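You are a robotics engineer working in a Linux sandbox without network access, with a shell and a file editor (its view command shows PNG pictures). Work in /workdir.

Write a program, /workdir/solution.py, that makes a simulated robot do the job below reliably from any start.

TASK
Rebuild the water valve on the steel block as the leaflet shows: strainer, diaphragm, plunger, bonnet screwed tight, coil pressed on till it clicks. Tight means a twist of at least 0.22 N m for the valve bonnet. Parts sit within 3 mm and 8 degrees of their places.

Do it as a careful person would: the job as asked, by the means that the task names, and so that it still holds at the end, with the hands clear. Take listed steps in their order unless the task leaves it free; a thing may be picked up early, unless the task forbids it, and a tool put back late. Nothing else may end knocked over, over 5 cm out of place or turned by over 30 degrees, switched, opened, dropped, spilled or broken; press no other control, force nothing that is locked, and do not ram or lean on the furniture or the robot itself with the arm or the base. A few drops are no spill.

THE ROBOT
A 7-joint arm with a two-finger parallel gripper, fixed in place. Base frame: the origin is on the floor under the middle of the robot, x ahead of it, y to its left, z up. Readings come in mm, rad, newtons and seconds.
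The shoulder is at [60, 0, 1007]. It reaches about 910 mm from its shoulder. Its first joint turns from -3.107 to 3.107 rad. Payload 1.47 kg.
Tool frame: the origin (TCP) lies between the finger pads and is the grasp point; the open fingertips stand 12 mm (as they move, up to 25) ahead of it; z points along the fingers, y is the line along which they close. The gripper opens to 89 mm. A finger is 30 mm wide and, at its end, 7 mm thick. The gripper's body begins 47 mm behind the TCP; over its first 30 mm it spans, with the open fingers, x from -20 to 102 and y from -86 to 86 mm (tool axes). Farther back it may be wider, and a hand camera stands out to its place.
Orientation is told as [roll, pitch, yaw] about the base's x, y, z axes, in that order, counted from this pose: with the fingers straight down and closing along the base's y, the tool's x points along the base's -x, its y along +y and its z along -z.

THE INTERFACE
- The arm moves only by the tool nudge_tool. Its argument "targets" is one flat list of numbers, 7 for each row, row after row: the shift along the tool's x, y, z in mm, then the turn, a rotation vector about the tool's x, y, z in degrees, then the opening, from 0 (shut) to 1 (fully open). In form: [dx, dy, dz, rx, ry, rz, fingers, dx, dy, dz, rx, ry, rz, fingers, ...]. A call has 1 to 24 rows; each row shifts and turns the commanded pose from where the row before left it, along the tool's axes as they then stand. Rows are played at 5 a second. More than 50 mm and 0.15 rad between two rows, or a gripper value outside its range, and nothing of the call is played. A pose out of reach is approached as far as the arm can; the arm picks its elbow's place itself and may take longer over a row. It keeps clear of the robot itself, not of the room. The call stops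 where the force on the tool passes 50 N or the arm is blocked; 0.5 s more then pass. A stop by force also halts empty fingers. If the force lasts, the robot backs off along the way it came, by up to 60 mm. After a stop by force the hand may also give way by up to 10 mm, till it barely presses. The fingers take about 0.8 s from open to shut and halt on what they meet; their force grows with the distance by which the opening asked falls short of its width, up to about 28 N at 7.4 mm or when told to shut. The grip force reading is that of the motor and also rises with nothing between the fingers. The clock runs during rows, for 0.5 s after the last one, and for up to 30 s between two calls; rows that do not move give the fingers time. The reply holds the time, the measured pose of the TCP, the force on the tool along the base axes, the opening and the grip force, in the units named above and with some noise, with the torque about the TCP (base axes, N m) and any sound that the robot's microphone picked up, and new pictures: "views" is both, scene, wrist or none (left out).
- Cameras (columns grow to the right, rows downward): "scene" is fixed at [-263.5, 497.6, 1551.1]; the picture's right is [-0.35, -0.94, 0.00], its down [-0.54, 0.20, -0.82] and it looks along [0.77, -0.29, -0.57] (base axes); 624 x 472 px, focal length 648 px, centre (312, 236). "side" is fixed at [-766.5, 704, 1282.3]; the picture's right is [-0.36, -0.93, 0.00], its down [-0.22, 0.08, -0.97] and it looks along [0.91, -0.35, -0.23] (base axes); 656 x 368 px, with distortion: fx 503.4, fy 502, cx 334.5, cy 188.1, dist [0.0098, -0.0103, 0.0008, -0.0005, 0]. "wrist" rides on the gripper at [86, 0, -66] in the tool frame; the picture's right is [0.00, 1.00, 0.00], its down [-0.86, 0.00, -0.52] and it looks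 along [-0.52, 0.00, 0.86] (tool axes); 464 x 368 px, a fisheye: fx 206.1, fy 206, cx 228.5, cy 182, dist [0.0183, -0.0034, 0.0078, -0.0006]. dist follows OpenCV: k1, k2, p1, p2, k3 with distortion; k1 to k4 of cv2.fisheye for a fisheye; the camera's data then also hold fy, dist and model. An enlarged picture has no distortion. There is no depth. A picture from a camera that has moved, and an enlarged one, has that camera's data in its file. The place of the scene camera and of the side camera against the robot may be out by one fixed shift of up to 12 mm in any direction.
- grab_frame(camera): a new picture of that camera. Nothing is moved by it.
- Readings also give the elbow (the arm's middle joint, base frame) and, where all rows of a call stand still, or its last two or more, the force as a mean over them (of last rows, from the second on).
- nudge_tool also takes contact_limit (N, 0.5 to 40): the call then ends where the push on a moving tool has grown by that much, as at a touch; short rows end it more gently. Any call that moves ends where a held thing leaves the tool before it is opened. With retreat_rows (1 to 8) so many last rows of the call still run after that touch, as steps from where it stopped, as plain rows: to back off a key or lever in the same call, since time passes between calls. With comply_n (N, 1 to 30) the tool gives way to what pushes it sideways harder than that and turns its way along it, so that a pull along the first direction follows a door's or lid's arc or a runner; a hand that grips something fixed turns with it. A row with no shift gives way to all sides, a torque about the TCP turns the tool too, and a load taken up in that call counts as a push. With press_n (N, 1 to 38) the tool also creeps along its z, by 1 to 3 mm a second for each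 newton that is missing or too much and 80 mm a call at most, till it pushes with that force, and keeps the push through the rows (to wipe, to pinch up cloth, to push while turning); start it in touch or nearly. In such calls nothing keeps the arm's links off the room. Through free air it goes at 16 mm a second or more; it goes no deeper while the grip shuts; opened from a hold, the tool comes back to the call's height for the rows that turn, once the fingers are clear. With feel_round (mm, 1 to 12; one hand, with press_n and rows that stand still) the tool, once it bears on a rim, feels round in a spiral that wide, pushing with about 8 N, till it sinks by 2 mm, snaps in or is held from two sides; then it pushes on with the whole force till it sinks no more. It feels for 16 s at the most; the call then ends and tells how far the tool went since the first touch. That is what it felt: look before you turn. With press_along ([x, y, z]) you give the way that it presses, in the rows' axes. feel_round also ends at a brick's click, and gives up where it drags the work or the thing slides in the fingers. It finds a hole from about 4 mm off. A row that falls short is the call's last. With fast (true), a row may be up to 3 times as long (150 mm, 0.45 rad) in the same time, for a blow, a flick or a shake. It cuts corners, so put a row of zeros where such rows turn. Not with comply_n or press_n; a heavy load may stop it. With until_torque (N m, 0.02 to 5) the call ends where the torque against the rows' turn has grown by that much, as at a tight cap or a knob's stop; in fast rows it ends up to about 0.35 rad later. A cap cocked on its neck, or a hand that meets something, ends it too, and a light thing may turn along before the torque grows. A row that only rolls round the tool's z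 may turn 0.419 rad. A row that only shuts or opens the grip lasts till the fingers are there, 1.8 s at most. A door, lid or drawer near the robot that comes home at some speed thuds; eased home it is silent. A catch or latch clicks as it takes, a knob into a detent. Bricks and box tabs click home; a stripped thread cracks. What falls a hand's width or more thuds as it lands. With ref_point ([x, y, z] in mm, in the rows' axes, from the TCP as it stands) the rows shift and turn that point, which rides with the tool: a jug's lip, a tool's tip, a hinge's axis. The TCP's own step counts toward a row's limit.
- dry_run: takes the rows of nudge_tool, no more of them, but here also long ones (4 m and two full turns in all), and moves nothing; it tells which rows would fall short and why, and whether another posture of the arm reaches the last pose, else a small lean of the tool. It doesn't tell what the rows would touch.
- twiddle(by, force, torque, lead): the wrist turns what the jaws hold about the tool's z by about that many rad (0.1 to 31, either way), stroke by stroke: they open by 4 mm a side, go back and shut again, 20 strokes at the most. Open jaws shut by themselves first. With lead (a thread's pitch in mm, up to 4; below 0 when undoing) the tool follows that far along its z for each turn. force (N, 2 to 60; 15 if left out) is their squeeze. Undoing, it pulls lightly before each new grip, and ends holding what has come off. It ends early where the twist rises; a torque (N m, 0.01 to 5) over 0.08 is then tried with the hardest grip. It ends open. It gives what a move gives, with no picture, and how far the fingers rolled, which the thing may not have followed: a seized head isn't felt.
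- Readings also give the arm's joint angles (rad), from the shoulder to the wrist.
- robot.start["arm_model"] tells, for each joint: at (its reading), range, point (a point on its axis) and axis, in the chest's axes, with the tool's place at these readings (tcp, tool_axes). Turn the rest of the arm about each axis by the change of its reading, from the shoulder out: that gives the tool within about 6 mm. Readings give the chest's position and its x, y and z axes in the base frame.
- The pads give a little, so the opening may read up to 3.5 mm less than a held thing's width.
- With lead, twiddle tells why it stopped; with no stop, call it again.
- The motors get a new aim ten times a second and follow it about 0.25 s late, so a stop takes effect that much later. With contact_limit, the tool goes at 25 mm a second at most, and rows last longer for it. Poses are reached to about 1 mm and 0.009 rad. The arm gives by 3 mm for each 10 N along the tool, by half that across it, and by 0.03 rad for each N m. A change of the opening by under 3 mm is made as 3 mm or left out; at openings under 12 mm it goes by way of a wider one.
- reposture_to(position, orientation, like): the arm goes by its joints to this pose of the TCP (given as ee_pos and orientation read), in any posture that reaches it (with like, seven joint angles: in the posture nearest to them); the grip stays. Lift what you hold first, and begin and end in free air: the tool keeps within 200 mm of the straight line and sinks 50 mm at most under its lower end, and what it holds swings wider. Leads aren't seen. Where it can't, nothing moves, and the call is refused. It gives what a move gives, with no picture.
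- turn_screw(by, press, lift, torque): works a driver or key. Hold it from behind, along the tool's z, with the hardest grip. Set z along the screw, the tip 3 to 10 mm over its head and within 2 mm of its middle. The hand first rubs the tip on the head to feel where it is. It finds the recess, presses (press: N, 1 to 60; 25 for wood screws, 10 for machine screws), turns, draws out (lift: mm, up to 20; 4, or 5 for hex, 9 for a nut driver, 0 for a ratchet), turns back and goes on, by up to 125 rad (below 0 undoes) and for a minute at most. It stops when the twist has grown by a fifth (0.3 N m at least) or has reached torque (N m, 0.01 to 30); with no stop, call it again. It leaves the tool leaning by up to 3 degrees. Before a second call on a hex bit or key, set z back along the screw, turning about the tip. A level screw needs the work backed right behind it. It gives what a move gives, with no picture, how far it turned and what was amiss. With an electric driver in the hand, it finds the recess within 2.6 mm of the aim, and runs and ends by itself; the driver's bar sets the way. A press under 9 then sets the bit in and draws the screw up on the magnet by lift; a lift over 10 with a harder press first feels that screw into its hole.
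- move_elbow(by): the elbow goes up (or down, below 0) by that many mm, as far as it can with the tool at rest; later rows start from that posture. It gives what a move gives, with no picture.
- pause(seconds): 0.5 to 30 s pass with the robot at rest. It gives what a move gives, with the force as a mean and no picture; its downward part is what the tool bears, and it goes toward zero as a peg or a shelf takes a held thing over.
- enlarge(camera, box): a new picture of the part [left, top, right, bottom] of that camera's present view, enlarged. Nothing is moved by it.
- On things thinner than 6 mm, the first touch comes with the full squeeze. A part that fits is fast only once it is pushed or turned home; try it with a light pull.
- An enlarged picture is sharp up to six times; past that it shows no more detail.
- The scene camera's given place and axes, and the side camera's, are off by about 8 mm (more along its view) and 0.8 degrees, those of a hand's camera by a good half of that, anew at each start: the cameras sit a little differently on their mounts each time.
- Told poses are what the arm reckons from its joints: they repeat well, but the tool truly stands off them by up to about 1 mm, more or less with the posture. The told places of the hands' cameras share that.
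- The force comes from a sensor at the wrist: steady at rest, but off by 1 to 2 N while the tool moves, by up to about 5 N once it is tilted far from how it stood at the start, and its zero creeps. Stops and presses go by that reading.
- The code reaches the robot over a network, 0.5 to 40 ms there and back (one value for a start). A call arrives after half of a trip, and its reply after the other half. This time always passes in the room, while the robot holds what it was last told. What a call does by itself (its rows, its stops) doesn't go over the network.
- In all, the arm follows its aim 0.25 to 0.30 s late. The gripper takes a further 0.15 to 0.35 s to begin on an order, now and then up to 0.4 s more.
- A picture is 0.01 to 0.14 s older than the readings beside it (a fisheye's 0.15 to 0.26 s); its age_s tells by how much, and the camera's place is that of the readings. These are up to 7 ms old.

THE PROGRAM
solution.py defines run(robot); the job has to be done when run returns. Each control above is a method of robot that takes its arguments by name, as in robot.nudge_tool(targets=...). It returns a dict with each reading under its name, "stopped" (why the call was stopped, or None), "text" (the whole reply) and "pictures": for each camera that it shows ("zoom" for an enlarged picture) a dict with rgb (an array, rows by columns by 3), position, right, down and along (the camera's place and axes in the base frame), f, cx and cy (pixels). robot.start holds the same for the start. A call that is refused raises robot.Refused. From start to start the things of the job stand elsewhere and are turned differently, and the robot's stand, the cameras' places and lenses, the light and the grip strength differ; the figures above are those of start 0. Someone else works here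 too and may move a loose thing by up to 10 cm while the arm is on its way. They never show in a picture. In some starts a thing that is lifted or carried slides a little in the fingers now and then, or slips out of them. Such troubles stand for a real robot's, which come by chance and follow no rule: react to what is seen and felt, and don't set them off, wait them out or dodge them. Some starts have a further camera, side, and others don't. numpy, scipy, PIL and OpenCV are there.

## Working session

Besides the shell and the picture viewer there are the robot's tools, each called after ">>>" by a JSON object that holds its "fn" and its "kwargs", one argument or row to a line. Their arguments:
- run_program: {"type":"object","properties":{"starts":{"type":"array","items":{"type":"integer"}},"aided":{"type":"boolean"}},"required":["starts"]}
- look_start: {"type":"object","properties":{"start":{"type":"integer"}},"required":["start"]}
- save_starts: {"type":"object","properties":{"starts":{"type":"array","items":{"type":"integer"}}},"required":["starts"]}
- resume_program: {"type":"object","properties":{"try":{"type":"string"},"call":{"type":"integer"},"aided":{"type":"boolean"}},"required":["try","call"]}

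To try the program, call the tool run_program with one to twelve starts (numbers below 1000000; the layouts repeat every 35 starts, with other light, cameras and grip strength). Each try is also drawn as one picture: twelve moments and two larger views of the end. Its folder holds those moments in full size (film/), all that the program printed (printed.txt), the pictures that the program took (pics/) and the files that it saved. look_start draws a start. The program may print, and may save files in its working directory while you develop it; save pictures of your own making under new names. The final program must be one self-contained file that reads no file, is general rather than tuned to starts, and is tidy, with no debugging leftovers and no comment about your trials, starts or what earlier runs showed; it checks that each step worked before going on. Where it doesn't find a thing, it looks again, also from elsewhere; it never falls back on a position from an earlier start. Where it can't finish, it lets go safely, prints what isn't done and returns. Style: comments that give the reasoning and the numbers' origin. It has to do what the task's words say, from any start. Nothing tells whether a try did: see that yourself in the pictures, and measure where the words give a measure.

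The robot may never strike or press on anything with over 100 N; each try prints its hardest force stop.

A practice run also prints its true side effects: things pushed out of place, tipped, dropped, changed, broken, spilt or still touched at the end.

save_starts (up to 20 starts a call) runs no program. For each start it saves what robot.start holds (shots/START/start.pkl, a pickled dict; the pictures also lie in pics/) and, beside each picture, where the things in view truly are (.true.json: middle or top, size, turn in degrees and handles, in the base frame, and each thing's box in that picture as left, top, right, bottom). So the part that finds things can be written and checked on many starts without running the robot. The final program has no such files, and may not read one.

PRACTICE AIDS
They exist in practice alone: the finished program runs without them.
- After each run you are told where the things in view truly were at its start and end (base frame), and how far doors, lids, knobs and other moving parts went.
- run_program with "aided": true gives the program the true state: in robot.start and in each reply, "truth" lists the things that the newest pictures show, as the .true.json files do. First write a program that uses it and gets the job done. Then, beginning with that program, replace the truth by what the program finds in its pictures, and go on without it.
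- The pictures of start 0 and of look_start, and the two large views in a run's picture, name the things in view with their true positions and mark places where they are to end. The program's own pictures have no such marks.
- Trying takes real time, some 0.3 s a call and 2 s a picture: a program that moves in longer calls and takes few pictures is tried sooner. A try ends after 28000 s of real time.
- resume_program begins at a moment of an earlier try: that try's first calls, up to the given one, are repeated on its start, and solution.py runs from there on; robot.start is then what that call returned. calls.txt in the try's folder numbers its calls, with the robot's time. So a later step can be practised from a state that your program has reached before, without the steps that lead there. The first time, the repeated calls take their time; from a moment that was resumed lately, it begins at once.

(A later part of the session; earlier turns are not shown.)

```bash
cd /workdir; cat src/3_*.py src/4_*.py
```

```text
# ---------------------------------------------------------------- pictures

EDGE_BINS = 8


class View:
    """A picture with its camera.

    mend is the hand camera's mounting error, shared by all its views and filled in by the
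    calibration; fingers are what stood in the way when the picture was taken.
    """

    def __init__(self, picture, mend=np.eye(4), fingers=None):
        self.rgb, self.mend, self.fingers = picture["rgb"], mend, [fingers] if fingers else []
        u, _, vt = np.linalg.svd(np.array([picture["right"], picture["down"], picture["along"]], float).T)
        self.told = pose_of(picture["position"], u @ vt)
        self.focal = np.array([picture["f"], picture.get("fy", picture["f"])])
        self.centre = np.array([picture["cx"], picture["cy"]]) - 0.5  # told from the pixel's corner
        self.fisheye = np.array(picture["dist"]) if picture.get("model") == "fisheye" else None
        self.size = np.array(self.rgb.shape[1::-1])
        smooth = cv2.GaussianBlur(self.rgb.astype(np.float32), (0, 0), 0.8)
        self.slopes = [cv2.Sobel(smooth, -1, dx, 1 - dx, scale=1 / 8) for dx in (1, 0)]
        self.steepness = np.sqrt((self.slopes[0] ** 2 + self.slopes[1] ** 2).sum(2))
        self.grain = max(float(np.percentile(self.steepness, 35)), 0.6)  # most of a picture is blank

    @property
    def camera(self):
        return self.told @ self.mend

    @property
    def eye(self):
        return self.camera[:3, 3]

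    def bend(self, angle):
        return 1 + np.polyval(np.r_[self.fisheye[::-1], 0], angle ** 2)

    def project(self, points, camera=None):
        seen = carry(inv(self.camera if camera is None else camera), points)
        if self.fisheye is None:
            return seen[..., :2] / np.maximum(seen[..., 2:], 1.0) * self.focal + self.centre
        aside = norm(seen[..., :2], axis=-1, keepdims=True) + 1e-9
        angle = np.arctan2(aside, seen[..., 2:])
        return seen[..., :2] / aside * angle * self.bend(angle) * self.focal + self.centre

    def rays(self, pixels):
        flat = (np.asarray(pixels, float) - self.centre) / self.focal
        aside = norm(flat, axis=-1, keepdims=True) + 1e-9
        angle = np.arctan(aside) if self.fisheye is None else aside / self.bend(aside / self.bend(aside))
        return np.concatenate([flat / aside * np.sin(angle), np.cos(angle)], -1) @ self.camera[:3, :3].T

    def on_level(self, pixels, height):
        rays = self.rays(pixels)
        return self.eye + rays * (height - self.eye[2]) / np.minimum(rays[..., 2:], -0.05)

    def inside(self, pixels, margin=3):
        return ((pixels >= margin) & (pixels < self.size - 1 - margin)).all(-1)

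    def scale(self, point):
        """Pixels to the mm around a point."""
        pixels = self.project(np.array([point, point + self.camera[:3, 0]]))
        return norm(pixels[1] - pixels[0])

    def traced(self, thing, pose, others=()):
        """A thing's visible edge points (own frame), their pixels, and the edges' normals there."""
        edges = thing.outline(pose, self.eye, [*others, *self.fingers])
        pixels = self.project(carry(pose, edges[:, :3]))
        along = unit(self.project(carry(pose, edges[:, :3] + 0.1 * edges[:, 3:])) - pixels)
        return edges[:, :3], pixels, along[:, ::-1] * (1, -1)

    def slope(self, pixels, ways):
        """The colour's steepness at rows of pixels, each row along its own way."""
        pixels = pixels.astype(np.float32)
        gx, gy = [cv2.remap(s, pixels, None, cv2.INTER_CUBIC) for s in self.slopes]
        return norm(gx * ways[:, None, :1] + gy * ways[:, None, 1:], axis=2)

    def edge_maps(self, slack):
        """For each of EDGE_BINS directions: how well an edge of it shows within slack pixels, 0 to 1.

        Part of the mean over all directions is taken off, or clutter would match everything.
        """
        strength = np.minimum(self.steepness / (8 * self.grain), 1) * (self.steepness > 2.5 * self.grain)
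        kernel = cv2.getStructuringElement(cv2.MORPH_ELLIPSE, (2 * int(slack) + 1,) * 2)
        maps = []
        for angle in circle(EDGE_BINS) / 2:
            share = norm(self.slopes[0] * np.cos(angle) + self.slopes[1] * np.sin(angle), axis=2)
            share /= self.steepness + 1e-6
            maps.append(cv2.dilate((strength * share ** 8).astype(np.float32), kernel))
        maps = np.array([cv2.GaussianBlur(m, (0, 0), 0.3 + slack / 3) for m in maps])
        return maps - 0.5 * maps.mean(0)

    def colour(self, name):
        """Where the picture has this colour, once its bright greys (the table) are made white."""
        rgb = cv2.GaussianBlur(self.rgb.astype(np.float32), (0, 0), 0.7) + 4
        light = rgb.mean(2)
        greys = (np.ptp(rgb, axis=2) < 0.3 * light) & (light > 30)
        bright = greys & (light >= np.percentile(light[greys], 70)) if greys.any() else light > 0
        r, g, b = np.moveaxis(rgb / np.median(rgb[bright], axis=0), 2, 0)
        return {"wood": (b < 0.68 * r) & (g > 0.5 * r) & (g < 0.88 * r) & (b < 0.9 * g) & (r > 0.2),
                "red": (g < 0.48 * r) & (b < 0.52 * r) & (r > 0.2),
                "blue": (r < 0.55 * b) & (g < 0.85 * b) & (b > 0.25),
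                "black": np.maximum(np.maximum(r, g), b) < 0.33}[name]


def search(view, thing, stances, cells, reach, step, others=(), plane=np.eye(3)):
    """Tries a thing at every grid point within reach of each cell, in each stance.

    The grid is level, or spanned by the first two rows of plane. Returns (score, pose) for the
    best try of each cell, the best first. What shows of the thing is worked out once a cell,
    as it hardly changes within one.
    """
    if not len(cells):
        return []
    maps = view.edge_maps(max(1.0, 0.6 * step * view.scale(np.mean(cells, axis=0))))
    offsets, found = grid(reach, step) @ plane, []
    for cell in cells:
        tries = []
        for stance in stances:
            pose = shift(*cell) @ stance
            points, _, normals = view.traced(thing, pose, others)
            if len(points) < 20:
                continue
            some = np.linspace(0, len(points) - 1, min(len(points), 90)).astype(int)
            bins = np.round(np.arctan2(normals[some, 1], normals[some, 0]) * EDGE_BINS / np.pi).astype(int)
            pixels = view.project(carry(pose, points[some]) + offsets[:, None])
            u, v = np.moveaxis(np.clip(np.round(pixels), 0, view.size - 1).astype(int), 2, 0)
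            scores = (maps[bins % EDGE_BINS, v, u] * view.inside(pixels)).mean(1)
            tries.append((scores.max(), shift(*offsets[scores.argmax()]) @ pose))
        found += sorted(tries, key=lambda entry: -entry[0])[:1]
    return sorted(found, key=lambda entry: -entry[0])


class Match:
    """The picture's edges that lie nearest to a thing's, within reach pixels."""

    def __init__(self, view, thing, pose, reach, others=()):
        points, pixels, normals = view.traced(thing, pose, others)
        shown = view.inside(pixels)
        self.view, self.points, self.pixels, self.normals = view, points[shown], pixels[shown], normals[shown]
        self.sought = self.normals
        if not shown.any():
            return
        steps = np.arange(-np.ceil(reach) - 0.5, np.ceil(reach) + 0.6, 0.5)
        probes = self.pixels[:, None] + self.normals[:, None] * steps[:, None]
        across, along = view.slope(probes, self.normals), view.slope(probes, self.normals[:, ::-1] * (1, -1))
        here = across[:, 1:-1]
        peaks = (here > across[:, :-2]) & (here >= across[:, 2:])
        peaks &= (here > 2.5 * view.grain) & (here > 1.8 * along[:, 1:-1])
        worth = peaks * np.sqrt(here) * np.exp(-(steps[1:-1] / reach) ** 2)
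        rows, best = np.arange(len(worth)), worth.argmax(1) + 1
        before, top, after = (across[rows, best + k] for k in (-1, 0, 1))
        offsets = steps[best] + 0.25 * (before - after) / np.minimum(before - 2 * top + after, -1e-6)
        hit = worth.max(1) > 0
        self.pixels = (self.pixels + self.normals * offsets[:, None])[hit]
        self.points, self.normals = self.points[hit], self.normals[hit]

    def misses(self, pose, camera_change=np.eye(4)):
        pixels = self.view.project(carry(pose, self.points), self.view.camera @ camera_change)
        return ((pixels - self.pixels) * self.normals).sum(1)


def evidence(view, thing, pose, others, miss):
    """The count of edge samples found within 0.4 mm, less `miss` for each one that is not.

    Unlike a share, this does not favour a pose that hides its telling edges and so misses nothing.
    """
    match = Match(view, thing, pose, max(1.5, 0.4 * view.scale(pose[:3, 3])), others)
    return len(match.points) - miss * (len(match.sought) - len(match.points))


def adjust(misses, doubt, start, noise):
    """Robust least squares for a few unknowns, each expected within its doubt of zero."""
    values = np.array(start, float)
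    for _ in range(4):
        now = misses(values)
        slopes = np.array([misses(values + 1e-3 * d) - now for d in np.diag(doubt)]).T * 1e3
        # Neighbouring edge samples err together, so four of them count as one.
        weights = 0.25 / (noise ** 2 + now ** 2)
        normal = slopes.T @ (slopes * weights[:, None]) + np.eye(len(values))
        values -= doubt * np.linalg.solve(normal, slopes.T @ (weights * now) + values / doubt)
    return values


def fit(views, thing, guess, doubt, reach, others=(), about=None):
    """Fits a thing's edges, which lie within reach mm of the guess.

    doubt tells how far the guess may be out along and round the axes of the frame `about`
    (the thing's own if left out). Returns the pose and the share of its edges that show there.
    """
    about = guess if about is None else about
    doubt, inner = np.maximum(doubt, 1e-4), inv(about) @ guess
    scales = [view.scale(guess[:3, 3]) for view in views]

    def posed(six):
        return about @ nudged(six) @ inner

    six, fine = np.zeros(6), 0.3 if len(views) == 1 else 0.5  # the arm's error differs from view to view
    for mm in *np.geomspace(reach, fine + 0.05, 5), fine + 0.05:
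        reaches = [max(1.5, mm * scale) for scale in scales]
        matches = [Match(view, thing, posed(six), px, others) for view, px in zip(views, reaches)]
        if sum(len(match.points) for match in matches) < 12:
            return guess, 0.0
        six = adjust(lambda v: np.concatenate([m.misses(posed(v)) for m in matches]), doubt, six,
                     max(0.5, np.mean(reaches) / 3))
    # The share is that of the direction in which it is lowest: one long straight edge proves nothing.
    found = np.vstack([m.normals[np.abs(m.misses(posed(six))) < max(0.8, fine * scale)]
                       for m, scale in zip(matches, scales)])
    sought = np.vstack([match.sought for match in matches])
    shares = np.linalg.eigvals(np.linalg.solve(sought.T @ sought + 2 * np.eye(2), found.T @ found))
    return posed(six), shares.real.min()


def crossing(eyes, points):
    """The point nearest to the lines of sight from each eye through its point."""
    across = [np.eye(3) - np.outer(way, way) for way in unit(np.subtract(points, eyes))]
    return np.linalg.solve(sum(across), sum(a @ eye for a, eye in zip(across, eyes)))


def find_board(view, height=None):
    """The board's pose from its wooden outline, or None. Its known size tells its height if that is not given."""
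    wood = cv2.morphologyEx(view.colour("wood").astype(np.uint8), cv2.MORPH_OPEN, np.ones((2, 2)))
    wood = cv2.morphologyEx(wood, cv2.MORPH_CLOSE, np.ones((3, 3)))
    best, least = None, 0.15
    for contour in cv2.findContours(wood, cv2.RETR_EXTERNAL, cv2.CHAIN_APPROX_NONE)[0]:
        pixels = contour[:, 0].astype(float)
        if cv2.contourArea(contour) < 600 or not view.inside(pixels, 1).all():
            continue
        level = view.eye[2] - 500 if height is None else height + BOARD_RIM - 3
        outline = view.on_level(pixels, level)[:, :2].astype(np.float32)
        middle, sides, angle = cv2.minAreaRect(outline)
        ratios = np.sort(sides)[::-1] / BOARD_SIZE
        top = np.r_[middle, level]
        if height is None:
            top, ratios = view.eye + (top - view.eye) / ratios.mean(), ratios / ratios.mean()
        # A wrong shape, ragged corners and a hollow outline all count against a patch.
        area = sides[0] * sides[1]
        fault = np.abs(ratios - 1).max() + 0.6 * (1 - cv2.contourArea(cv2.convexHull(outline)) / area)
        fault += 0.2 * (1 - cv2.contourArea(outline) / area)
        if fault < least:
            yaw = (angle + 90 * (sides[0] < sides[1])) * DEG
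            best, least = shift(*top - (BOARD_RIM - 3) * UP) @ turn(z=yaw), fault
    return best


def patches(view, pixels):
    """The 9 x 9 grey values round each of the rows of pixels, scaled so that a dot product tells likeness."""
    spots = pixels.astype(np.float32)[:, :, None] + grid(4.5, 1)[:, :2].astype(np.float32)
    grey = cv2.remap(view.rgb.mean(2, dtype=np.float32), spots.reshape(len(spots), -1, 2), None, cv2.INTER_LINEAR)
    grey = grey.reshape(spots.shape[:3])
    return unit(grey - grey.mean(2, keepdims=True))


def stereo_points(first, second):
    """Corners of the first view, each placed along its ray where the second view clearly shows it too."""
    corners = cv2.goodFeaturesToTrack(cv2.cvtColor(first.rgb, cv2.COLOR_RGB2GRAY), 1200, 0.01, 3)
    nearness, points = np.linspace(1 / 2000, 1 / 80, 170), [np.zeros((0, 3))]  # steps of half a pixel
    for here in np.array_split(corners, len(corners) // 100 + 1) if corners is not None else []:
        tries = first.eye + first.rays(here) / nearness[:, None]
        likeness = (patches(first, here) * patches(second, second.project(tries))).sum(2)
        rows, best = np.arange(len(here)), likeness[:, 1:-1].argmax(1) + 1
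        before, top, after = (likeness[rows, best + k] for k in (-1, 0, 1))
        rival = np.where(np.abs(np.arange(len(nearness)) - best[:, None]) > 4, likeness, 0).max(1)
        best = best + 0.5 * np.clip((before - after) / np.minimum(before - 2 * top + after, -1e-6), -1, 1)
        depth = 1 / np.interp(best, np.arange(len(nearness)), nearness)
        clear = (top > 0.88) & (1 - rival > 2.5 * (1 - top))
        points.append((first.eye + first.rays(here[:, 0]) * depth[:, None])[clear])
    points = np.vstack(points)
    return points[~np.any([f.hides(points, view.eye) for view in (first, second) for f in view.fingers], axis=0)]


def leaning_sheet(points, table, eye):
    """The leaflet as a thick slab behind the plane that most of the raised corners share, or None."""
    random, best = np.random.default_rng(0), np.zeros(len(points), bool)
    high = points[:, 2] > table + 75  # lower ones may belong to the valve or its parts
    for _ in range(300 * (high.sum() >= 12)):
        a, b, c = random.choice(points[high], 3, replace=False)
        normal = unit(np.cross(b - a, c - a))
        near = np.abs((points - a) @ normal) < 5
        # Its stand leans it at about 60 degrees.
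        if 0.3 < abs(normal[2]) < 0.7 and near.sum() + near[high].sum() > best.sum() + best[high].sum():
            best = near
    if best.sum() < 25 or best[high].sum() < 12:
        return None
    middle = points[best].mean(0)
    normal = np.linalg.svd(points[best] - middle, full_matrices=False)[2][2]
    normal *= np.sign(normal[2])
    level = unit(np.cross(UP, normal))
    slope = np.cross(normal, level)
    pose = pose_of(middle - slope * (middle[2] - table) / slope[2], np.c_[level, slope, normal])
    along = carry(inv(pose), points[best])[:, 0]
    along = along[np.abs(along - np.median(along)) < 400]
    # It is an A3 sheet whose print ends within 20 mm of its edges. An end close to the camera was
    # seen whole; at a far end the rest of the 420 mm may be hidden. 130 mm behind it take in its stand.
    ends = np.array([along.min(), along.max()])
    seen = np.abs(ends - carry(inv(pose), eye)[0]) < 150
    ends += np.where(seen & ~seen[::-1], 20, max(20, 400 - np.ptp(ends))) * (-1, 1)
    return Thing("leaflet", [Box(ends, (0, 310), (-130, 3))], pose=pose)


# ---------------------------------------------------------------- the arm

LINK_RADIUS = 65.0  # the links show up to 50 mm in the fixed cameras' pictures; the rest is margin


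class Joints:
    """The arm's own model, to know beforehand where its joints and links would go."""

    def __init__(self, start):
        model = start["arm_model"]
        self.chest = pose_of(start["chest position"], np.array(start["chest axes"], float).T)
        self.at, self.limits = np.array(model["at"]), np.array(model["range"])
        self.points, self.axes = np.array(model["point"], float), unit(np.array(model["axis"], float))
        self.tool = pose_of(model["tcp"], np.array(model["tool_axes"], float).T)
        self.shoulder = carry(self.chest, self.points[0])
        self.span = norm(self.points[3] - self.points[1]) + norm(self.points[5] - self.points[3])

    def forward(self, angles):
        pose, points, axes = self.chest, [], []
        for point, axis, change in zip(self.points, self.axes, angles - self.at):
            points.append(carry(pose, point))
            axes.append(pose[:3, :3] @ axis)
            step = turn(*axis * change)
            step[:3, 3] = point - step[:3, :3] @ point
            pose = pose @ step
        return pose @ self.tool, np.array(points), np.array(axes)

    @staticmethod
    def skeleton(tool, points, axes):
        """Points of the elbow, forearm and wrist such that every link stays within LINK_RADIUS of one.

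        The forearm runs along joint 5's axis, and at its end bends aside to reach round joint 6.
        """
        forearm = points[5] - np.outer(np.arange(0, 340, 55), axes[4])
        wrist = carry(tool, np.outer([-170, -225, -280], UP))
        return np.vstack([points[3], forearm, wrist, forearm[:2] + 45 * axes[5], forearm[:2] - 45 * axes[5]])

    def solve(self, angles, goal):
        """The angles and the skeleton that give this pose with the least change, or None.

        Straight, the arm is neither exact nor stiff, so the last 3 mm of its span stay unused.
        """
        for _ in range(25):
            tool, points, axes = self.forward(angles)
            # A turn counts as the way that it makes at 250 mm, the hand's length.
            error = np.r_[goal[:3, 3] - tool[:3, 3], 250 * cv2.Rodrigues(goal[:3, :3] @ tool[:3, :3].T)[0][:, 0]]
            if norm(error) < 1:
                bent = norm(points[5] - points[1]) < self.span - 3
                return (angles, self.skeleton(tool, points, axes)) if bent else None
            slopes = np.c_[np.cross(axes, tool[:3, 3] - points), 250 * axes].T
            change = slopes.T @ np.linalg.solve(slopes @ slopes.T + 25 * np.eye(6), error)
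            angles = angles + change * min(1, 0.5 / np.abs(change).max())
        return None

    def allowed(self, angles, spare=0.0):
        """Clear of the joints' ends, and of a straight wrist, through which joints 5 and 7 would spin."""
        within = np.abs(angles - self.limits.mean(1)) < np.ptp(self.limits, axis=1) / 2 - 0.15 - spare
        return within.all() and angles[5] > 0.2 + spare


def split(pose):
    """A tool pose as its yaw and the tilt (a rotation vector in the base's axes) that follows the yaw."""
    z, w = Rotation.from_matrix(pose[:3, :3] @ FINGERS_DOWN).as_quat()[2:]
    yaw = 2 * np.arctan2(z, w)
    return yaw, rotvec(pose @ inv(tool_pose((0, 0, 0), yaw)))


def tool_pose(position, yaw, tilt=(0, 0, 0)):
    return shift(*position) @ turn(*tilt) @ turn(z=yaw) @ pose_of((0, 0, 0), FINGERS_DOWN)


def between(start, goal, step=35.0, swing=0.14, long_way=False):
    """Poses along the straight line to the goal, at most step mm and swing rad apart."""
    (yaw, tilt), (last_yaw, last_tilt) = split(start), split(goal)
    way, spin = goal[:3, 3] - start[:3, 3], wrap(last_yaw - yaw)
    spin -= 2 * np.pi * np.sign(spin) * long_way
    count = int(max(norm(way) / step, (abs(spin) + norm(last_tilt - tilt)) / swing)) + 1
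    return [tool_pose(start[:3, 3] + t * way, yaw + t * spin, tilt + t * (last_tilt - tilt))
            for t in np.arange(1, count + 1) / count]


class Arm:
    """The robot's controls in terms of poses."""

    def __init__(self, robot):
        self.robot, self.joints = robot, Joints(robot.start)
        self.mend, self.heard, self.dropped = np.eye(4), "", False
        self.read(robot.start)
        self.lens = View(robot.start["pictures"]["wrist"])
        self.mount = inv(self.tool) @ self.lens.told
        self.aim, self.opening = self.tool, min(self.width, FULL_OPENING)

    def read(self, reply):
        axes = Rotation.from_euler("xyz", reply["orientation"]).as_matrix() @ FINGERS_DOWN
        self.tool, self.angles = pose_of(reply["ee_pos"], axes), np.array(reply["joint angles"])
        self.width, self.torque = reply["width"], np.array(reply["ft_torque"])
        self.heard += str(reply.get("heard") or "")
        self.dropped |= "left the tool" in (reply["stopped"] or "")
        return reply["stopped"]

    def play(self, poses, **limits):
        """Goes through the poses. Returns why the arm stopped early, or None."""
        for first in range(0, len(poses), 24):
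            rows = []
            for pose in poses[first:first + 24]:
                # The robot rounds each row's shift to 0.1 mm; what that leaves out goes into the next row.
                step = inv(self.aim) @ pose
                shifts, turns = np.round(step[:3, 3], 1), np.round(rotvec(step) / DEG, 2)
                self.aim = self.aim @ nudged([*shifts, *turns * DEG])
                rows += [*shifts, *turns, self.opening / FULL_OPENING]
            stopped = self.read(self.robot.nudge_tool(targets=[float(x) for x in rows], **limits))
            if stopped:
                self.aim = self.tool
                return stopped
        return None

    def move(self, poses):
        """A move through free air that ends at rest, so that readings and pictures agree."""
        stopped = self.play(poses + poses[-1:] * 2)
        if stopped:
            raise Upset(f"the move was stopped ({stopped})")
        # Rows count from the robot's own aim. Beyond its usual error, that aim is not where ours is.
        gap = inv(self.aim) @ self.tool
        if norm(gap[:3, 3]) > 1.5 or norm(rotvec(gap)) > 0.012:
            self.aim = self.tool

    def feel(self, *goals, force, step=2.0):
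        """Creeps through the goals till the push has grown by force. Returns whether it did."""
        poses = [pose for a, b in zip((self.aim, *goals), goals) for pose in between(a, b, step)]
        stopped = self.play(poses, contact_limit=force)
        if stopped and "as much as was asked" not in stopped:
            raise Upset(f"the move was stopped ({stopped})")
        return bool(stopped)

    def raise_elbow(self):
        """Loops of the hand let the elbow drift sideways, and joints 1 and 3 towards their ends."""
        if abs(self.angles[2]) > 0.45 and abs(self.angles[1]) > 0.25:
            with suppress(self.robot.Refused):
                self.read(self.robot.move_elbow(by=250))
            self.move([self.aim])

    def back_off(self, distance):
        """Draws the hand back along the fingers, as far of the distance as the arm reaches."""
        poses = between(self.aim, self.aim @ shift(z=-distance), 6)
        self.move([self.aim] + [pose for pose in poses if self.joints.solve(self.angles, pose)])

    def corrected(self, goal):
        """The aim that brings the tool, as it now stands off its aim, to the goal."""
        return shift(*self.aim[:3, 3] - self.tool[:3, 3]) @ goal

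    def got_to(self, poses):
        """Which pose of a turn the tool has come to."""
        return np.argmin([norm(rotvec(inv(pose) @ self.tool)) for pose in poses])

    def set_opening(self, opening):
        self.opening = float(np.clip(opening, 0, FULL_OPENING))
        self.play([self.aim])

    def view(self, picture):
        return View(picture, self.mend, Thing("fingers", finger_boxes(self.width) + HAND_BOXES[:1], pose=self.tool))

    def look(self):
        return self.view(self.robot.grab_frame(camera="wrist")["pictures"]["wrist"])

    def zoom(self, point, radius):
        """An enlarged picture of what lies within radius of the point."""
        camera = self.tool @ self.mount @ self.mend
        middle = self.lens.project(np.asarray(point), camera)
        half = np.clip(self.lens.focal[0] * radius / norm(point - camera[:3, 3]), 24, 125)
        middle = np.clip(middle, half, self.lens.size - half)
        box = [int(x) for x in (*middle - half, *middle + half)]
        return self.view(self.robot.enlarge(camera="wrist", box=box)["pictures"]["zoom"])
```

```bash
cd /workdir; cat src/5_*.py
```

```text
# ---------------------------------------------------------------- the bench

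OVERVIEW = 335.0  # TCP over the table at which the fingertips clear a standing A3 leaflet
SURE = 0.55  # share of its edges that must show for a thing to count as found: chance gives up to a third
SEEN = 0.42  # the share for a thing that is partly hidden, or whose shiny walls drown its edges


def asides(lean):
    """The ways in which a hand may lean: away from the robot, or 1 rad to either side of that."""
    return (0, 1, -1) if lean else (0,)


class Bench:
    """What stands where, how it is found, and how the hand gets about without touching it."""

    def __init__(self, robot):
        self.robot, self.arm = robot, Arm(robot)
        self.body, self.board, self.parts = valve_body(), parts_board(), valve_parts()
        self.table = self.leaflet = self.clutter = self.lost_at = None
        self.fitted = self.body.riders  # the parts that sit in the valve
        self.valve_lost = False
        # The part in the fingers, and its pose in the tool's frame: now, and when it was gripped or last slid.
        self.held = self.in_hand = self.as_gripped = self.held_width = self.taken_from = None

    # Getting about

    def things(self, *but):
        everything = [self.body, self.board, self.leaflet, *self.parts]
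        return [thing for thing in everything if thing and thing.pose is not None and thing not in but]

    def screens(self, *but):
        """The things that may hide another's edges, and whose places are known well enough to say where."""
        return self.things(self.board, self.leaflet, *but)

    def distance(self, points, *but):
        """From each point to the nearest thing; what is held does not count."""
        gaps = [points[..., 2] - self.table] + [thing.distance(points) for thing in self.things(self.held, *but)]
        if self.clutter is not None:
            gaps.append(self.clutter.query(points, distance_upper_bound=150)[0] - 25)
        return np.min(gaps, axis=0)

    def clearance(self, poses, opening, *but, load=np.zeros((0, 3))):
        """The hand's least distance from everything at each pose, with a load given in the tool's frame."""
        skin = np.vstack([hand_skin(opening), load])
        return self.distance(np.array([carry(pose, skin) for pose in poses]), *but).min(1)

    def links_clear(self, skeleton):
        return self.distance(skeleton).min() > LINK_RADIUS

    def reachable(self, pose, planned=False):
        """Whether the arm can hold a pose, whichever way the wrist rolls there.

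        By the time a planned pose is needed the elbow will have moved, so it must leave some to spare.
        """
        further = shift(*5 * planned * unit(pose[:3, 3] - self.arm.joints.shoulder))
        solved = self.arm.joints.solve(self.arm.angles, further @ pose)
        if solved is None or not self.links_clear(solved[1]):
            return False
        return self.arm.joints.allowed(np.r_[solved[0][:6], wrap(solved[0][6])], 0.4 * planned)

    def drawn_in(self, pose):
        """The pose, brought nearer to the robot as far as it must be to be reached."""
        inward = unit((self.arm.joints.shoulder - pose[:3, 3]) * (1, 1, 0))
        for mm in range(0, 200, 15):
            if self.arm.joints.solve(self.arm.angles, shift(*inward * mm) @ pose):
                return shift(*inward * (mm + 10 * (mm > 0))) @ pose
        return pose

    def passable(self, poses):
        angles, joints = self.arm.angles, self.arm.joints
        free = False  # the arm may start close to a joint's end, but must not go back there
        for pose in poses:
            solved = joints.solve(angles, pose)
            if solved is None or not self.links_clear(solved[1]) or free and not joints.allowed(solved[0]):
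                return False
            angles, free = solved[0], joints.allowed(solved[0])
        return free

    def load(self):
        return carry(self.in_hand, self.held.skin) if self.held else np.zeros((0, 3))

    def headroom(self, pose):
        """How far the hand and its load are above the tallest of the things that may be pushed into their way."""
        tops = [self.table + part.height + BOARD_FLOOR for part in self.parts if part is not self.held]
        tops += [carry(part.pose, part.skin)[:, 2].max() for part in self.fitted]
        return carry(pose, np.vstack([hand_skin(self.arm.width), self.load()]))[:, 2].min() - max(tops)

    def route(self, goal, opening):
        """The legs of the lowest clear way to the goal (up, across, down), or None. Low, as a part may drop."""
        start, load = self.arm.aim, self.load()
        here, there = self.clearance([start, goal], opening, load=load)
        if there < 2 or not self.reachable(goal):
            return None
        margin, rooms = min(15, here - 1, there - 1), (self.headroom(start), self.headroom(goal))
        levels = [5, 20, max(*rooms, 35), 70, 130, OVERVIEW - 95]
        if norm((goal - start)[:2, 3]) < 20 and norm(rotvec(inv(start) @ goal)) < 0.4:
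            levels.insert(0, min(rooms))  # a small correction needs no climb
        for level in levels:
            raised = [self.drawn_in(shift(z=level - room) @ pose) if level > room + 0.5 else pose
                      for pose, room in zip((start, goal), rooms)]
            stops = [start, *raised, goal]
            for long_way in False, True:
                legs = [between(stops[i], stops[i + 1], long_way=long_way and i == 1) for i in range(3)]
                fine = [between(stops[i], stops[i + 1], 12, 0.1, long_way and i == 1) for i in range(3)]
                if self.passable(sum(legs, [])):
                    if self.clearance(sum(fine, []), opening, load=load).min() > margin:
                        return legs
                    break
        return None

    def travel(self, goal):
        """Goes to the goal. Returns False, unmoved, if there is no clear way."""
        arm, legs = self.arm, self.route(goal, self.arm.width)
        if legs is None:
            return False
        for leg in legs:
            step = inv(arm.aim) @ leg[-1]
            # Going down among things, it feels its way. A big turn would upset the force's reading.
            if self.headroom(leg[-1]) < min(30, self.headroom(arm.aim) - 1) and norm(rotvec(step)) < 0.4:
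                if arm.feel(*leg, force=8, step=5):
                    raise Upset("the hand met something on its way down")
                arm.move(leg[-1:])
            elif norm(step[:3, 3]) > 0.1 or norm(rotvec(step)) > 0.001:
                arm.move(leg)
        if self.headroom(goal) > 0 and not self.held:
            arm.raise_elbow()
        return True

    def viewpoint(self, point, distance, roll, lean=0.0, aside=0.0):
        """A tool pose that shows the point clear of the fingers.

        roll is about the last joint's angle. The tool leans so as to point away from the robot,
        which gains reach, or aside of that way.
        """
        outward = heading(point - self.arm.joints.shoulder)
        tilt = carry(turn(z=outward + aside), np.array([0, -lean, 0]))
        pose = tool_pose((0, 0, 0), outward - np.pi - roll, tilt)
        # The picture is free from 20 degrees behind the tool's z to the fingers at 40: aim at the middle.
        seen = CAMERA_AT + distance * np.array([-np.sin(10 * DEG), 0, np.cos(10 * DEG)])
        return self.drawn_in(shift(*point - carry(pose, seen)) @ pose)

    def visit(self, viewpoints):
        """Goes to the first of the poses that has a clear way to it and, being only for a look, room to spare."""
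        return any(self.clearance([pose], self.arm.width)[0] > 15 and self.travel(pose) for pose in viewpoints)

    def go_look(self, point, distance, roll, lean=0.0):
        """Returns False, unmoved, if there is no clear way to such a viewpoint."""
        return self.visit(self.viewpoint(point, distance, roll, lean, aside) for aside in asides(lean))

    def rolls(self):
        """Rolls of the wrist to look with: the present one first, then ever more different ones."""
        now = np.clip(self.arm.angles[6], -2.5, 2.5)
        return [now] + sorted(np.linspace(-2.4, 2.4, 5), key=lambda roll: abs(abs(roll - now) - 1.8))

    # Finding the board, the block and the leaflet

    def locate_board(self):
        """From the start's pictures, else from a sweep of the hand round the robot."""
        arm, pictures = self.arm, self.robot.start["pictures"]
        views = [View(pictures[name]) for name in ("wrist", "scene", "side") if name in pictures]
        shoulder = arm.joints.shoulder
        first = heading(arm.tool[:3, 3] - shoulder)
        height = max(arm.tool[2, 3], shoulder[2]) + 90
        for swing in 0, 0.5, 1.0, 0.4, -0.2, -0.7, -1.2, None:
            for view in views:
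                self.board.pose = find_board(view)
                if self.board.pose is not None and norm(self.board.pose[:3, 3] - shoulder) < 1000:
                    self.table = self.board.pose[2, 3]
                    return
            if swing is not None:
                arm.move(between(arm.aim, shift(z=height - arm.aim[2, 3]) @ arm.aim))
                place = np.r_[carry(turn(z=first + swing), np.array([420, 0, 0]))[:2] + shoulder[:2], height]
                roll = np.clip(arm.angles[6], -1.8, 1.8)
                arm.move(between(arm.aim, tool_pose(place, first + swing - np.pi - roll)))
                views = [arm.look(), View(self.robot.grab_frame(camera="scene")["pictures"]["scene"])]
        raise GiveUp("the parts board is nowhere to be seen")

    def overview(self, point):
        """Two stereo pairs, facing opposite ways, from high over the point."""
        arm, pairs = self.arm, []
        rise = self.table + OVERVIEW - arm.aim[2, 3]
        if rise > 0 and self.leaflet is None:
            arm.move(between(arm.aim, self.drawn_in(shift(z=rise) @ arm.aim)))
        for roll in sorted((-np.pi / 2, np.pi / 2), key=lambda r: abs(r - arm.angles[6])):
            pose = self.viewpoint(np.r_[point[:2], self.table], 400, roll)
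            if self.travel(self.drawn_in(shift(z=self.table + OVERVIEW - pose[2, 3]) @ pose)):
                first = arm.look()
                inward = unit((arm.joints.shoulder - arm.aim[:3, 3]) * (1, 1, 0))
                arm.move(between(arm.aim, shift(*35 * inward) @ arm.aim))
                pairs.append((first, arm.look()))
        return pairs

    def map_obstacles(self, pairs):
        """Whatever stands taller than the valve's own things is to be kept clear of."""
        points = np.vstack([np.zeros((0, 3))] + [stereo_points(*pair) for pair in pairs])
        points = points[(points[:, 2] > self.table + 20) & (points[:, 2] < self.table + OVERVIEW - 60)]
        for thing in self.body, self.board:
            if thing.pose is not None:
                aside = norm((points - thing.pose[:3, 3])[:, :2], axis=1)
                points = points[(thing.distance(points) > 25) & (aside > 90)]
        self.leaflet = leaning_sheet(points, self.table, self.board.pose[:3, 3])
        points = points[points[:, 2] > self.table + 75]
        if self.leaflet:
            points = points[self.leaflet.distance(points) > 15]
        if len(points):  # a lone point is a mismatch
            points = points[cKDTree(points).query_ball_point(points, 25, return_length=True) > 4]
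        self.clutter = cKDTree(points) if len(points) else None

    def lookouts(self, point):
        """Overviews from over the point, and then from further round it."""
        for offset in (0, 0), (0, 200), (150, 0), (0, -200), (-150, 0):
            yield self.overview(point[:2] + offset)

    def find_body(self, views):
        """Searches the table for the steel block and checks the best finds from above. Returns its pose or None."""
        stances, found = [turn(z=yaw) for yaw in circle(48)[:24]], []
        for view in views:
            cells = np.r_[view.eye[:2], self.table] + grid(490, 140)
            cells = cells[view.inside(view.project(cells), 20)]
            cells = cells[norm(cells - self.arm.joints.shoulder, axis=1) < 950]
            for _, guess in search(view, self.body, stances, cells, 70, 7)[:3]:
                for flip in 0, np.pi:  # the block alone looks the same both ways round
                    found.append(fit([view], self.body, guess @ turn(z=flip), [8, 8, 12, .01, .01, .08], 8))
        for guess, _ in sorted(found, key=lambda entry: -entry[1])[:4]:
            height = self.arm.tool[2, 3] + 66 - guess[2, 3]
            if self.go_look(guess[:3, 3], height, self.rolls()[0]):
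                view = self.arm.zoom(guess[:3, 3], 130)
                pose, share = max((self.refit_body(view, guess @ turn(z=flip)) for flip in (0, np.pi)),
                                  key=lambda entry: entry[1])
                if share > SURE:
                    return shift(*pose[:3, 3]) @ turn(z=heading(pose[:3, 0]))
        return None

    def refit_body(self, view, guess):
        """The body's pose in one view, from a guess that may be some 20 mm and 8 degrees out."""
        stances = [pose_of((0, 0, dz), guess[:3, :3]) @ turn(z=0.04 * k) for dz in (-12, 0, 12) for k in range(-3, 4)]
        others = self.screens(self.body)
        for _, guess in search(view, self.body, stances, [guess[:3, 3]], 27, 3, others):
            return fit([view], self.body, guess, [8, 8, 8, .012, .012, .05], 4, others)
        return guess, 0.0

    def calibrate(self):
        """Finds how the camera really sits on the hand: the block must be in one place from all sides.

        Rolling the wrist shows the camera's place across the tool, leaning it the place along it.
        """
        arm, body, matches = self.arm, self.body, []
        middle = carry(body.pose, np.array([-10, 0, 40]))
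        side = np.sign(arm.angles[6]) or 1
        for roll, lean, distance in ((2.3, 0, 210), (1.5, 28, 170), (0.5, 0, 160), (-0.5, 28, 170),
                                     (-1.4, 14, 200), (-2.3, 0, 165)):
            if self.go_look(middle, distance, side * roll, lean * DEG):
                view = arm.zoom(middle, 80)
                pose, share = self.refit_body(view, body.pose)
                if share < SEEN:
                    raise Upset("the valve is not where it was")
                matches.append(Match(view, body, pose, 1.5))
        if len(matches) < 4:
            raise Upset("there are too few clear views of the valve")

        def misses(values):
            return [match.misses(body.pose @ nudged(values[:6]), nudged(values[6:])) for match in matches]

        # The block lies flat on the table; the mount is good to some 8 mm and half a degree.
        doubt, values = np.array([20, 20, 20, 1e-4, 1e-4, .05, 8, 8, 8, .015, .015, .015]), np.zeros(12)
        for noise in 40, 10, 3, 2:
            values = adjust(lambda v: np.concatenate(misses(v)), doubt, values, noise)
        # The arm's own error leaves up to 1 mm between the views; twice that means that the block was moved.
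        if any(np.percentile(np.abs(px), 75) > 2 * m.view.scale(middle) for px, m in zip(misses(values), matches)):
            raise Upset("the views of the valve do not agree")
        body.pose = body.pose @ nudged(values[:6])
        arm.mend[:] = arm.mend @ nudged(values[6:])
        self.table = self.board.pose[2, 3] = body.pose[2, 3]

    def get_bearings(self):
        self.arm.set_opening(FULL_OPENING)
        self.arm.raise_elbow()
        if self.board.pose is None:
            self.locate_board()
        pairs, self.body.pose = [], None
        for fresh in self.lookouts(self.board.pose[:3, 3]):
            pairs += fresh
            for first, _ in fresh:  # seen from straight above, the board tells the table's height better
                pose = find_board(first)
                if pose is not None and norm(pose[:2, 3] - self.board.pose[:2, 3]) < 150:
                    self.board.pose, self.table = pose, pose[2, 3]
            self.map_obstacles(pairs)
            self.body.pose = self.find_body([first for first, _ in fresh])
            if self.body.pose is not None:
                self.calibrate()
                return self.map_obstacles(pairs)
        raise GiveUp("the valve on its steel block is nowhere to be seen")
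```

```bash
cd /workdir; cat src/6_*.py
```

```text
# ---------------------------------------------------------------- finding the parts

SEAT_DOUBT = [2, 2, 2, .06, .06, .1]  # how far a part that was put in may be off its seat, along and round x, y, z


def level_frame(pose):
    """The frame of a lying part: z along its axis, y level, x downward."""
    y = unit(np.cross(UP, pose[:3, 2]))
    return pose_of(pose[:3, 3], np.c_[np.cross(y, pose[:3, 2]), y, pose[:3, 2]])


def is_lying(pose):
    return abs(pose[2, 2]) < 0.8


class Finder(Bench):
    """Finds and measures the parts: loose, in the fingers, and in the valve."""

    def loose(self):
        return [part for part in self.parts if part not in self.fitted and part is not self.held]

    def ground(self, point):
        """The height of what lies under a point: the board's floor, the valve's foot, the block or the table."""
        for thing, slab in (self.board, 0), (self.body, 1), (self.body, 0):
            box, (x, y, _) = thing.solids[slab], carry(inv(thing.pose), point)
            if box.low[0] < x < box.high[0] and box.low[1] < y < box.high[1]:
                return self.table + box.high[2]
        return self.table

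    def fit_resting(self, view, part, guess, reach):
        """Fits a part that keeps its stance and its height: that fixes its distance from one camera."""
        others = self.screens(part, self.body)
        if is_lying(guess):
            return fit([view], part, guess, [.5, 3, 3, .15, .04, .3], reach, others, level_frame(guess))
        return fit([view], part, guess, [3, 3, .3, .015, .015, .1], reach, others)

    def turn_key(self, view, part, pose, others):
        """The pose turned about the part's axis to where its tab or terminal, faint as it is, shows best."""
        turned = [pose @ spin for spin in part.spins(2)]
        return max(turned, key=lambda guess: evidence(view, part.key, guess, others, miss=0.5))

    def close_up(self, part, pose):
        return self.arm.zoom(part.middle(pose), part.size + 16)

    def measure(self, part, guess, view=None):
        """A close look at a loose part within 8 mm of the guess. Returns its pose and share."""
        view, middle = view or self.close_up(part, guess), part.middle(guess)
        others = self.screens(part, self.body)
        yaws = (-.2, -.1, 0, .1, .2) if is_lying(guess) else (0,)
        stances = [turn(z=yaw) @ shift(*-middle) @ guess @ spin for yaw in yaws for spin in part.spins(20)]
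        tries = [self.fit_resting(view, part, pose, 1.5)
                 for _, pose in [(0, guess)] + search(view, part, stances, [middle], 8, 1, others)]
        pose, share = max(tries, key=lambda entry: entry[1])
        if part.repeat:
            tries = [self.fit_resting(view, part, self.turn_key(view, part, way, others), 1.0)
                     for way in part.ways_up(pose)]
            pose, share = max(tries, key=lambda entry: evidence(view, part, entry[0], others, miss=1))
        if share < SURE:  # a part that fell may be propped on something
            propped, better = fit([view], part, pose, [2, 2, 2, .15, .15, .15], 2.5, others, shift(*middle))
            pose, share = (propped, better) if better > SURE + 0.05 else (pose, share)
        return pose, share

    def check_stance(self, part, views, poses):
        """Height and lean were taken for granted in each view's pose. Two views together tell them."""
        middle = crossing([view.eye for view in views], [part.middle(pose) for pose in poses])
        guess = shift(*middle - part.middle(poses[-1])) @ poses[-1]
        others = self.screens(part, self.body)
        pose, share = fit(views, part, guess, [2, 2, 2, .1, .1, .1], 1.5, others, shift(*middle))
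        # The two views are good to about 0.7 mm and 1.5 degrees; it takes three times that to count.
        rise, lean = part.middle(pose)[2] - part.middle(poses[-1])[2], norm(pose[:3, 2] - poses[-1][:3, 2])
        if share > SEEN and (abs(rise) > 2.1 or lean > 4.5 * DEG):
            part.pose = pose
            raise Upset(f"the {part.name} does not rest as it seemed to")

    def cells_for(self, part, view, centre):
        """The squares of ground, 35 mm wide, on which the view may show the part."""
        cells = np.r_[centre[:2], self.table] + grid(175, 35)
        cells = cells[view.inside(view.project(cells)) & (norm(cells - self.arm.joints.shoulder, axis=1) < 900)]
        if part.colour:
            side = int(45 * view.scale(centre))
            amount = cv2.boxFilter(view.colour(part.colour).astype(np.float32), -1, (side, side))
            u, v = np.clip(view.project(cells + 15 * UP), 0, view.size - 1).astype(int).T
            cells = cells[amount[v, u] > 0.005]
        return [np.r_[cell[:2], height] for cell in cells
                for height in {self.ground(cell + corner) for corner in grid(35, 35)}]

    def leads(self, part, tip, view, cells, wide):
        """Where a view may show the part in one stance, each as (worth, pose)."""
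        others, wood = self.screens(part), wide.colour("wood")
        step = 2.5 if part.size < 25 else 3.5
        for score, pose in search(view, part, part.stances(tip), cells, 17.5, step, others)[:12]:
            skin = carry(pose, part.skin)
            grounded = abs(skin[:, 2].min() - self.ground(part.middle(pose))) < 2
            u, v = np.clip(wide.project(skin), 0, wide.size - 1).astype(int).T
            wooden = wood[v, u].mean() > 0.6  # the board's empty socket has rings like the plunger's
            if grounded and not wooden and all(other.distance(skin).min() > -3 for other in others):
                pose, share = self.fit_resting(view, part, pose, 2.5)
                yield score + share - part.doubt_at(pose), pose

    def hunt(self, part, wide, centre, tiled=False):
        """Searches a wide view for a part in every stance, and checks the best leads close up.

        Tiled, it searches up to nine enlarged pieces of that view, which is slower but shows three times as much.
        """
        cells = np.reshape(self.cells_for(part, wide, centre), (-1, 3))
        tiles = np.round((cells - centre)[:, :2] / 140) * tiled
        groups = [cells[(tiles == tile).all(1)] for tile in np.unique(tiles, axis=0)]
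        views = [self.arm.zoom(group.mean(0), 70 + part.size) if tiled else wide for group in groups]
        best, most = None, SEEN
        for tip in (0, *part.tips):
            leads = [lead for view, group in zip(views, groups) for lead in self.leads(part, tip, view, group, wide)]
            checked = []
            for worth, pose in sorted(leads, key=lambda entry: -entry[0]):
                if worth > 0.6 and len(checked) < 3 and all(norm(pose[:3, 3] - place) > 6 for place in checked):
                    checked.append(pose[:3, 3])
                    pose, share = self.measure(part, pose)
                    if share - part.doubt_at(pose) > most:
                        best, most = pose, share - part.doubt_at(pose)
                    if most > 0.65:  # no chance match of edges is that good
                        return best
        return best

    def review(self, view, centre):
        """Checks every loose part that is in plain view, and hunts for the missing ones."""
        for part in self.loose():
            if part.pose is not None and view.inside(view.project(part.middle()), 20):
                shown = view.traced(part, part.pose, self.screens(part))[0]
                if len(shown) > 0.6 * len(part.outline(part.pose, view.eye)):
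                    pose, share = self.fit_resting(view, part, part.pose, 1.5)
                    if share < SURE:
                        pose, share = self.measure(part, part.pose)
                    part.pose = pose if share > SEEN else None
        # The plunger's rings would match the bigger parts too, so those are ruled out first.
        for part in sorted(self.loose(), key=lambda part: (not part.colour, -part.size)):
            if part.pose is None:
                part.pose = self.hunt(part, view, centre)

    def track_board(self, view):
        """The outline gives its place, the socket which way round it lies. If that is hidden, as it was."""
        def worth(pose):
            share = fit([view], self.board, pose, [3, 3, .1, 0, 0, 0], 3, self.screens())[1]
            return share + 0.1 * pose[:3, 0] @ self.board.pose[:3, 0]

        board = find_board(view, self.table)
        if board is not None:
            self.board.pose = max(board, board @ turn(z=np.pi), key=worth)

    def survey(self, part):
        """Looks from more and more places till the part is found."""
        board, body = self.board.pose[:3, 3], self.body.pose[:3, 3]
        last = board if part.pose is None and self.lost_at is None else self.lost_at
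        last = np.r_[(part.middle() if part.pose is not None else last)[:2], self.table]
        first = board if norm(last - board) < 130 else last
        wider = [(board + body) / 2 + carry(turn(z=angle), np.array([240, 0, 0])) for angle in circle(6)]
        for count, centre in enumerate([first, first, board, body, (board + body) / 2, *wider]):
            if any(self.go_look(centre, 280, roll) for roll in self.rolls()[count % 2:]):
                view = self.arm.zoom(centre, 185)
                self.track_board(view)
                self.review(view, centre)
                if part.pose is None:
                    part.pose = self.hunt(part, view, centre, tiled=True)
            if part.pose is not None and (count or all(other.pose is not None for other in self.loose())):
                return
        raise Upset(f"the {part.name} is nowhere to be seen")

    def track_body(self, radius=80):
        """Measures the valve afresh in this posture of the arm, whose own small errors then cancel."""
        view, others = self.arm.zoom(self.body.pose[:3, 3] + 30 * UP, radius), self.screens(self.body)
        pose, share = fit([view], self.body, self.body.pose, [1.5, 1.5, .3, 0, 0, .01], 2.5, others)
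        if share < SURE:
            moved, better = self.refit_body(view, self.body.pose)
            if better > share + 0.1:
                # Sliding it along the line of sight onto the table takes out what one view cannot tell.
                ray = moved[:3, 3] - view.eye
                moved = shift(*ray * (self.table - moved[2, 3]) / ray[2]) @ moved
                pose, share = fit([view], self.body, moved, [1.5, 1.5, .3, .005, .005, .01], 2.5, others)
        if share < SEEN:
            self.valve_lost = True
            raise Upset("the valve is not where it was")
        self.move_body(pose)

    def refind_body(self):
        for fresh in self.lookouts(self.body.pose[:3, 3]):
            pose = self.find_body([first for first, _ in fresh])
            if pose is not None:
                self.valve_lost = False
                self.move_body(pose)
                return self.track_body(130)
        raise GiveUp("the valve on its steel block is nowhere to be seen")

    def move_body(self, pose):
        """The block stays flat on the table, and what is fitted goes with it."""
        pose = shift(*pose[:2, 3], self.table) @ turn(z=heading(pose[:3, 0]))
        for part in self.fitted:
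            part.pose = pose @ inv(self.body.pose) @ part.pose
        self.body.pose = pose

    def holding(self):
        """Whether the grip is still the one that was taken; a soft part creeps by a few tenths."""
        return not self.arm.dropped and abs(self.arm.width - self.held_width) < 2

    def see_in_hand(self):
        """Measures how the held part sits between the pads.

        One camera tells little along its line of sight. So the part is taken to be as it was gripped,
        unless its picture has clearly changed as it would by sliding down the pads and swinging about y.
        """
        arm, part = self.arm, self.held
        guess = arm.tool @ self.as_gripped
        view = self.close_up(part, guess)
        across = unit(np.cross(arm.tool[:3, 1], -UP))
        down = np.cross(across, arm.tool[:3, 1])
        pads = pose_of(carry(arm.tool, (fingertip(arm.width) - 8) * UP), np.c_[across, arm.tool[:3, 1], down])
        others, spin = self.screens(part, self.body), 0.05 if part.repeat > np.pi else 0.01
        pose, share = fit([view], part, guess, [.6, 1, .3, .008, .012, spin], 1.5, others, pads)
        plane = np.array([0.15 * across, down, pads[:3, 1]])  # 2 mm up to 18 mm down, and 1.5 mm across
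        for swings, doubt in ([0], .012), (range(-28, 29, 4), .05):  # the simpler change first
            stances = [turn(*pads[:3, 1] * swing * DEG) @ shift(*-pads[:3, 3]) @ guess for swing in swings]
            for _, slid in search(view, part, stances, [pads[:3, 3] + 8 * down], 10.5, 1, others, plane):
                slid, better = fit([view], part, slid, [.4, 1, 2, .008, doubt, spin], 1.5, others, pads)
                change = view.project(carry(slid, part.skin)) - view.project(carry(pose, part.skin))
                if better > share + 0.08 and norm(change, axis=1).mean() > view.scale(pads[:3, 3]):
                    pose, share, self.as_gripped = slid, better, inv(arm.tool) @ slid
        if share < 0.3 or not self.holding():
            raise Upset(f"the {part.name} is not as it was in the fingers")
        part.pose, self.in_hand = pose, inv(arm.tool) @ pose

    def fit_seated(self, views, part, home):
        """The pose and share of a part that is at home, or up to 8 mm above it, or turned, or upside down."""
        others = self.screens(part)
        tries = [fit(views, part, shift(z=rise) @ home, SEAT_DOUBT, 2.5, others) for rise in (0, 3, 7)]
        pose, share = max(tries, key=lambda entry: entry[1])
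        if part.repeat:
            # It was the right way up when it was taken, so the other way must fit clearly better to count.
            for way, lead in zip(part.ways_up(pose), (0, 0.08)):
                turned, better = fit(views, part, self.turn_key(views[0], part, way, others), SEAT_DOUBT, 2.5, others)
                pose, share = (turned, better) if better > share + lead else (pose, share)
        return pose, share

    def seated(self, part, seat, turn_limit):
        """Whether the part is at this pose in the body's frame, judged from two sides.

        If it is found near there, its pose is kept either way.
        """
        arm, views = self.arm, []
        part.pose = self.body.pose @ seat
        middle = part.middle()
        # One view from above and a slanting one. It takes some 28 degrees between them to tell the height.
        for distance, lean in (170, 0), (150, 30 * DEG):
            poses = [self.viewpoint(middle, distance, roll, lean, aside)
                     for roll, aside in product(self.rolls(), asides(lean))]
            for view in views:
                poses.sort(key=lambda pose: max(unit(carry(pose, CAMERA_AT) - middle) @ unit(view.eye - middle),
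                                                np.cos(28 * DEG)))
            if not self.visit(poses):
                raise Upset(f"there is no clear view of the {part.name}")
            before = self.body.pose
            self.track_body(95)
            for view in views:  # the earlier view keeps its place against the valve
                view.told = self.body.pose @ inv(before) @ view.told
            views.append(arm.zoom(part.middle(self.body.pose @ seat), part.size + 12))
        home = self.body.pose @ seat
        pose, share = self.fit_seated(views, part, home)
        part.pose, self.lost_at = pose if share > SEEN else None, home[:3, 3]
        off = inv(home) @ pose
        x, y, z = part.middle(off) - part.middle(np.eye(4))
        turned = part.repeat and abs(wrap(heading(off[:3, 0]), part.repeat)) > turn_limit
        # Two thirds of the task's 3 mm and 8 degrees; the rest is left for the error of measuring.
        return share > SEEN and np.hypot(x, y) < 2 and -3 < z < 2 and tilt_of(off) < 5.3 * DEG and not turned
```

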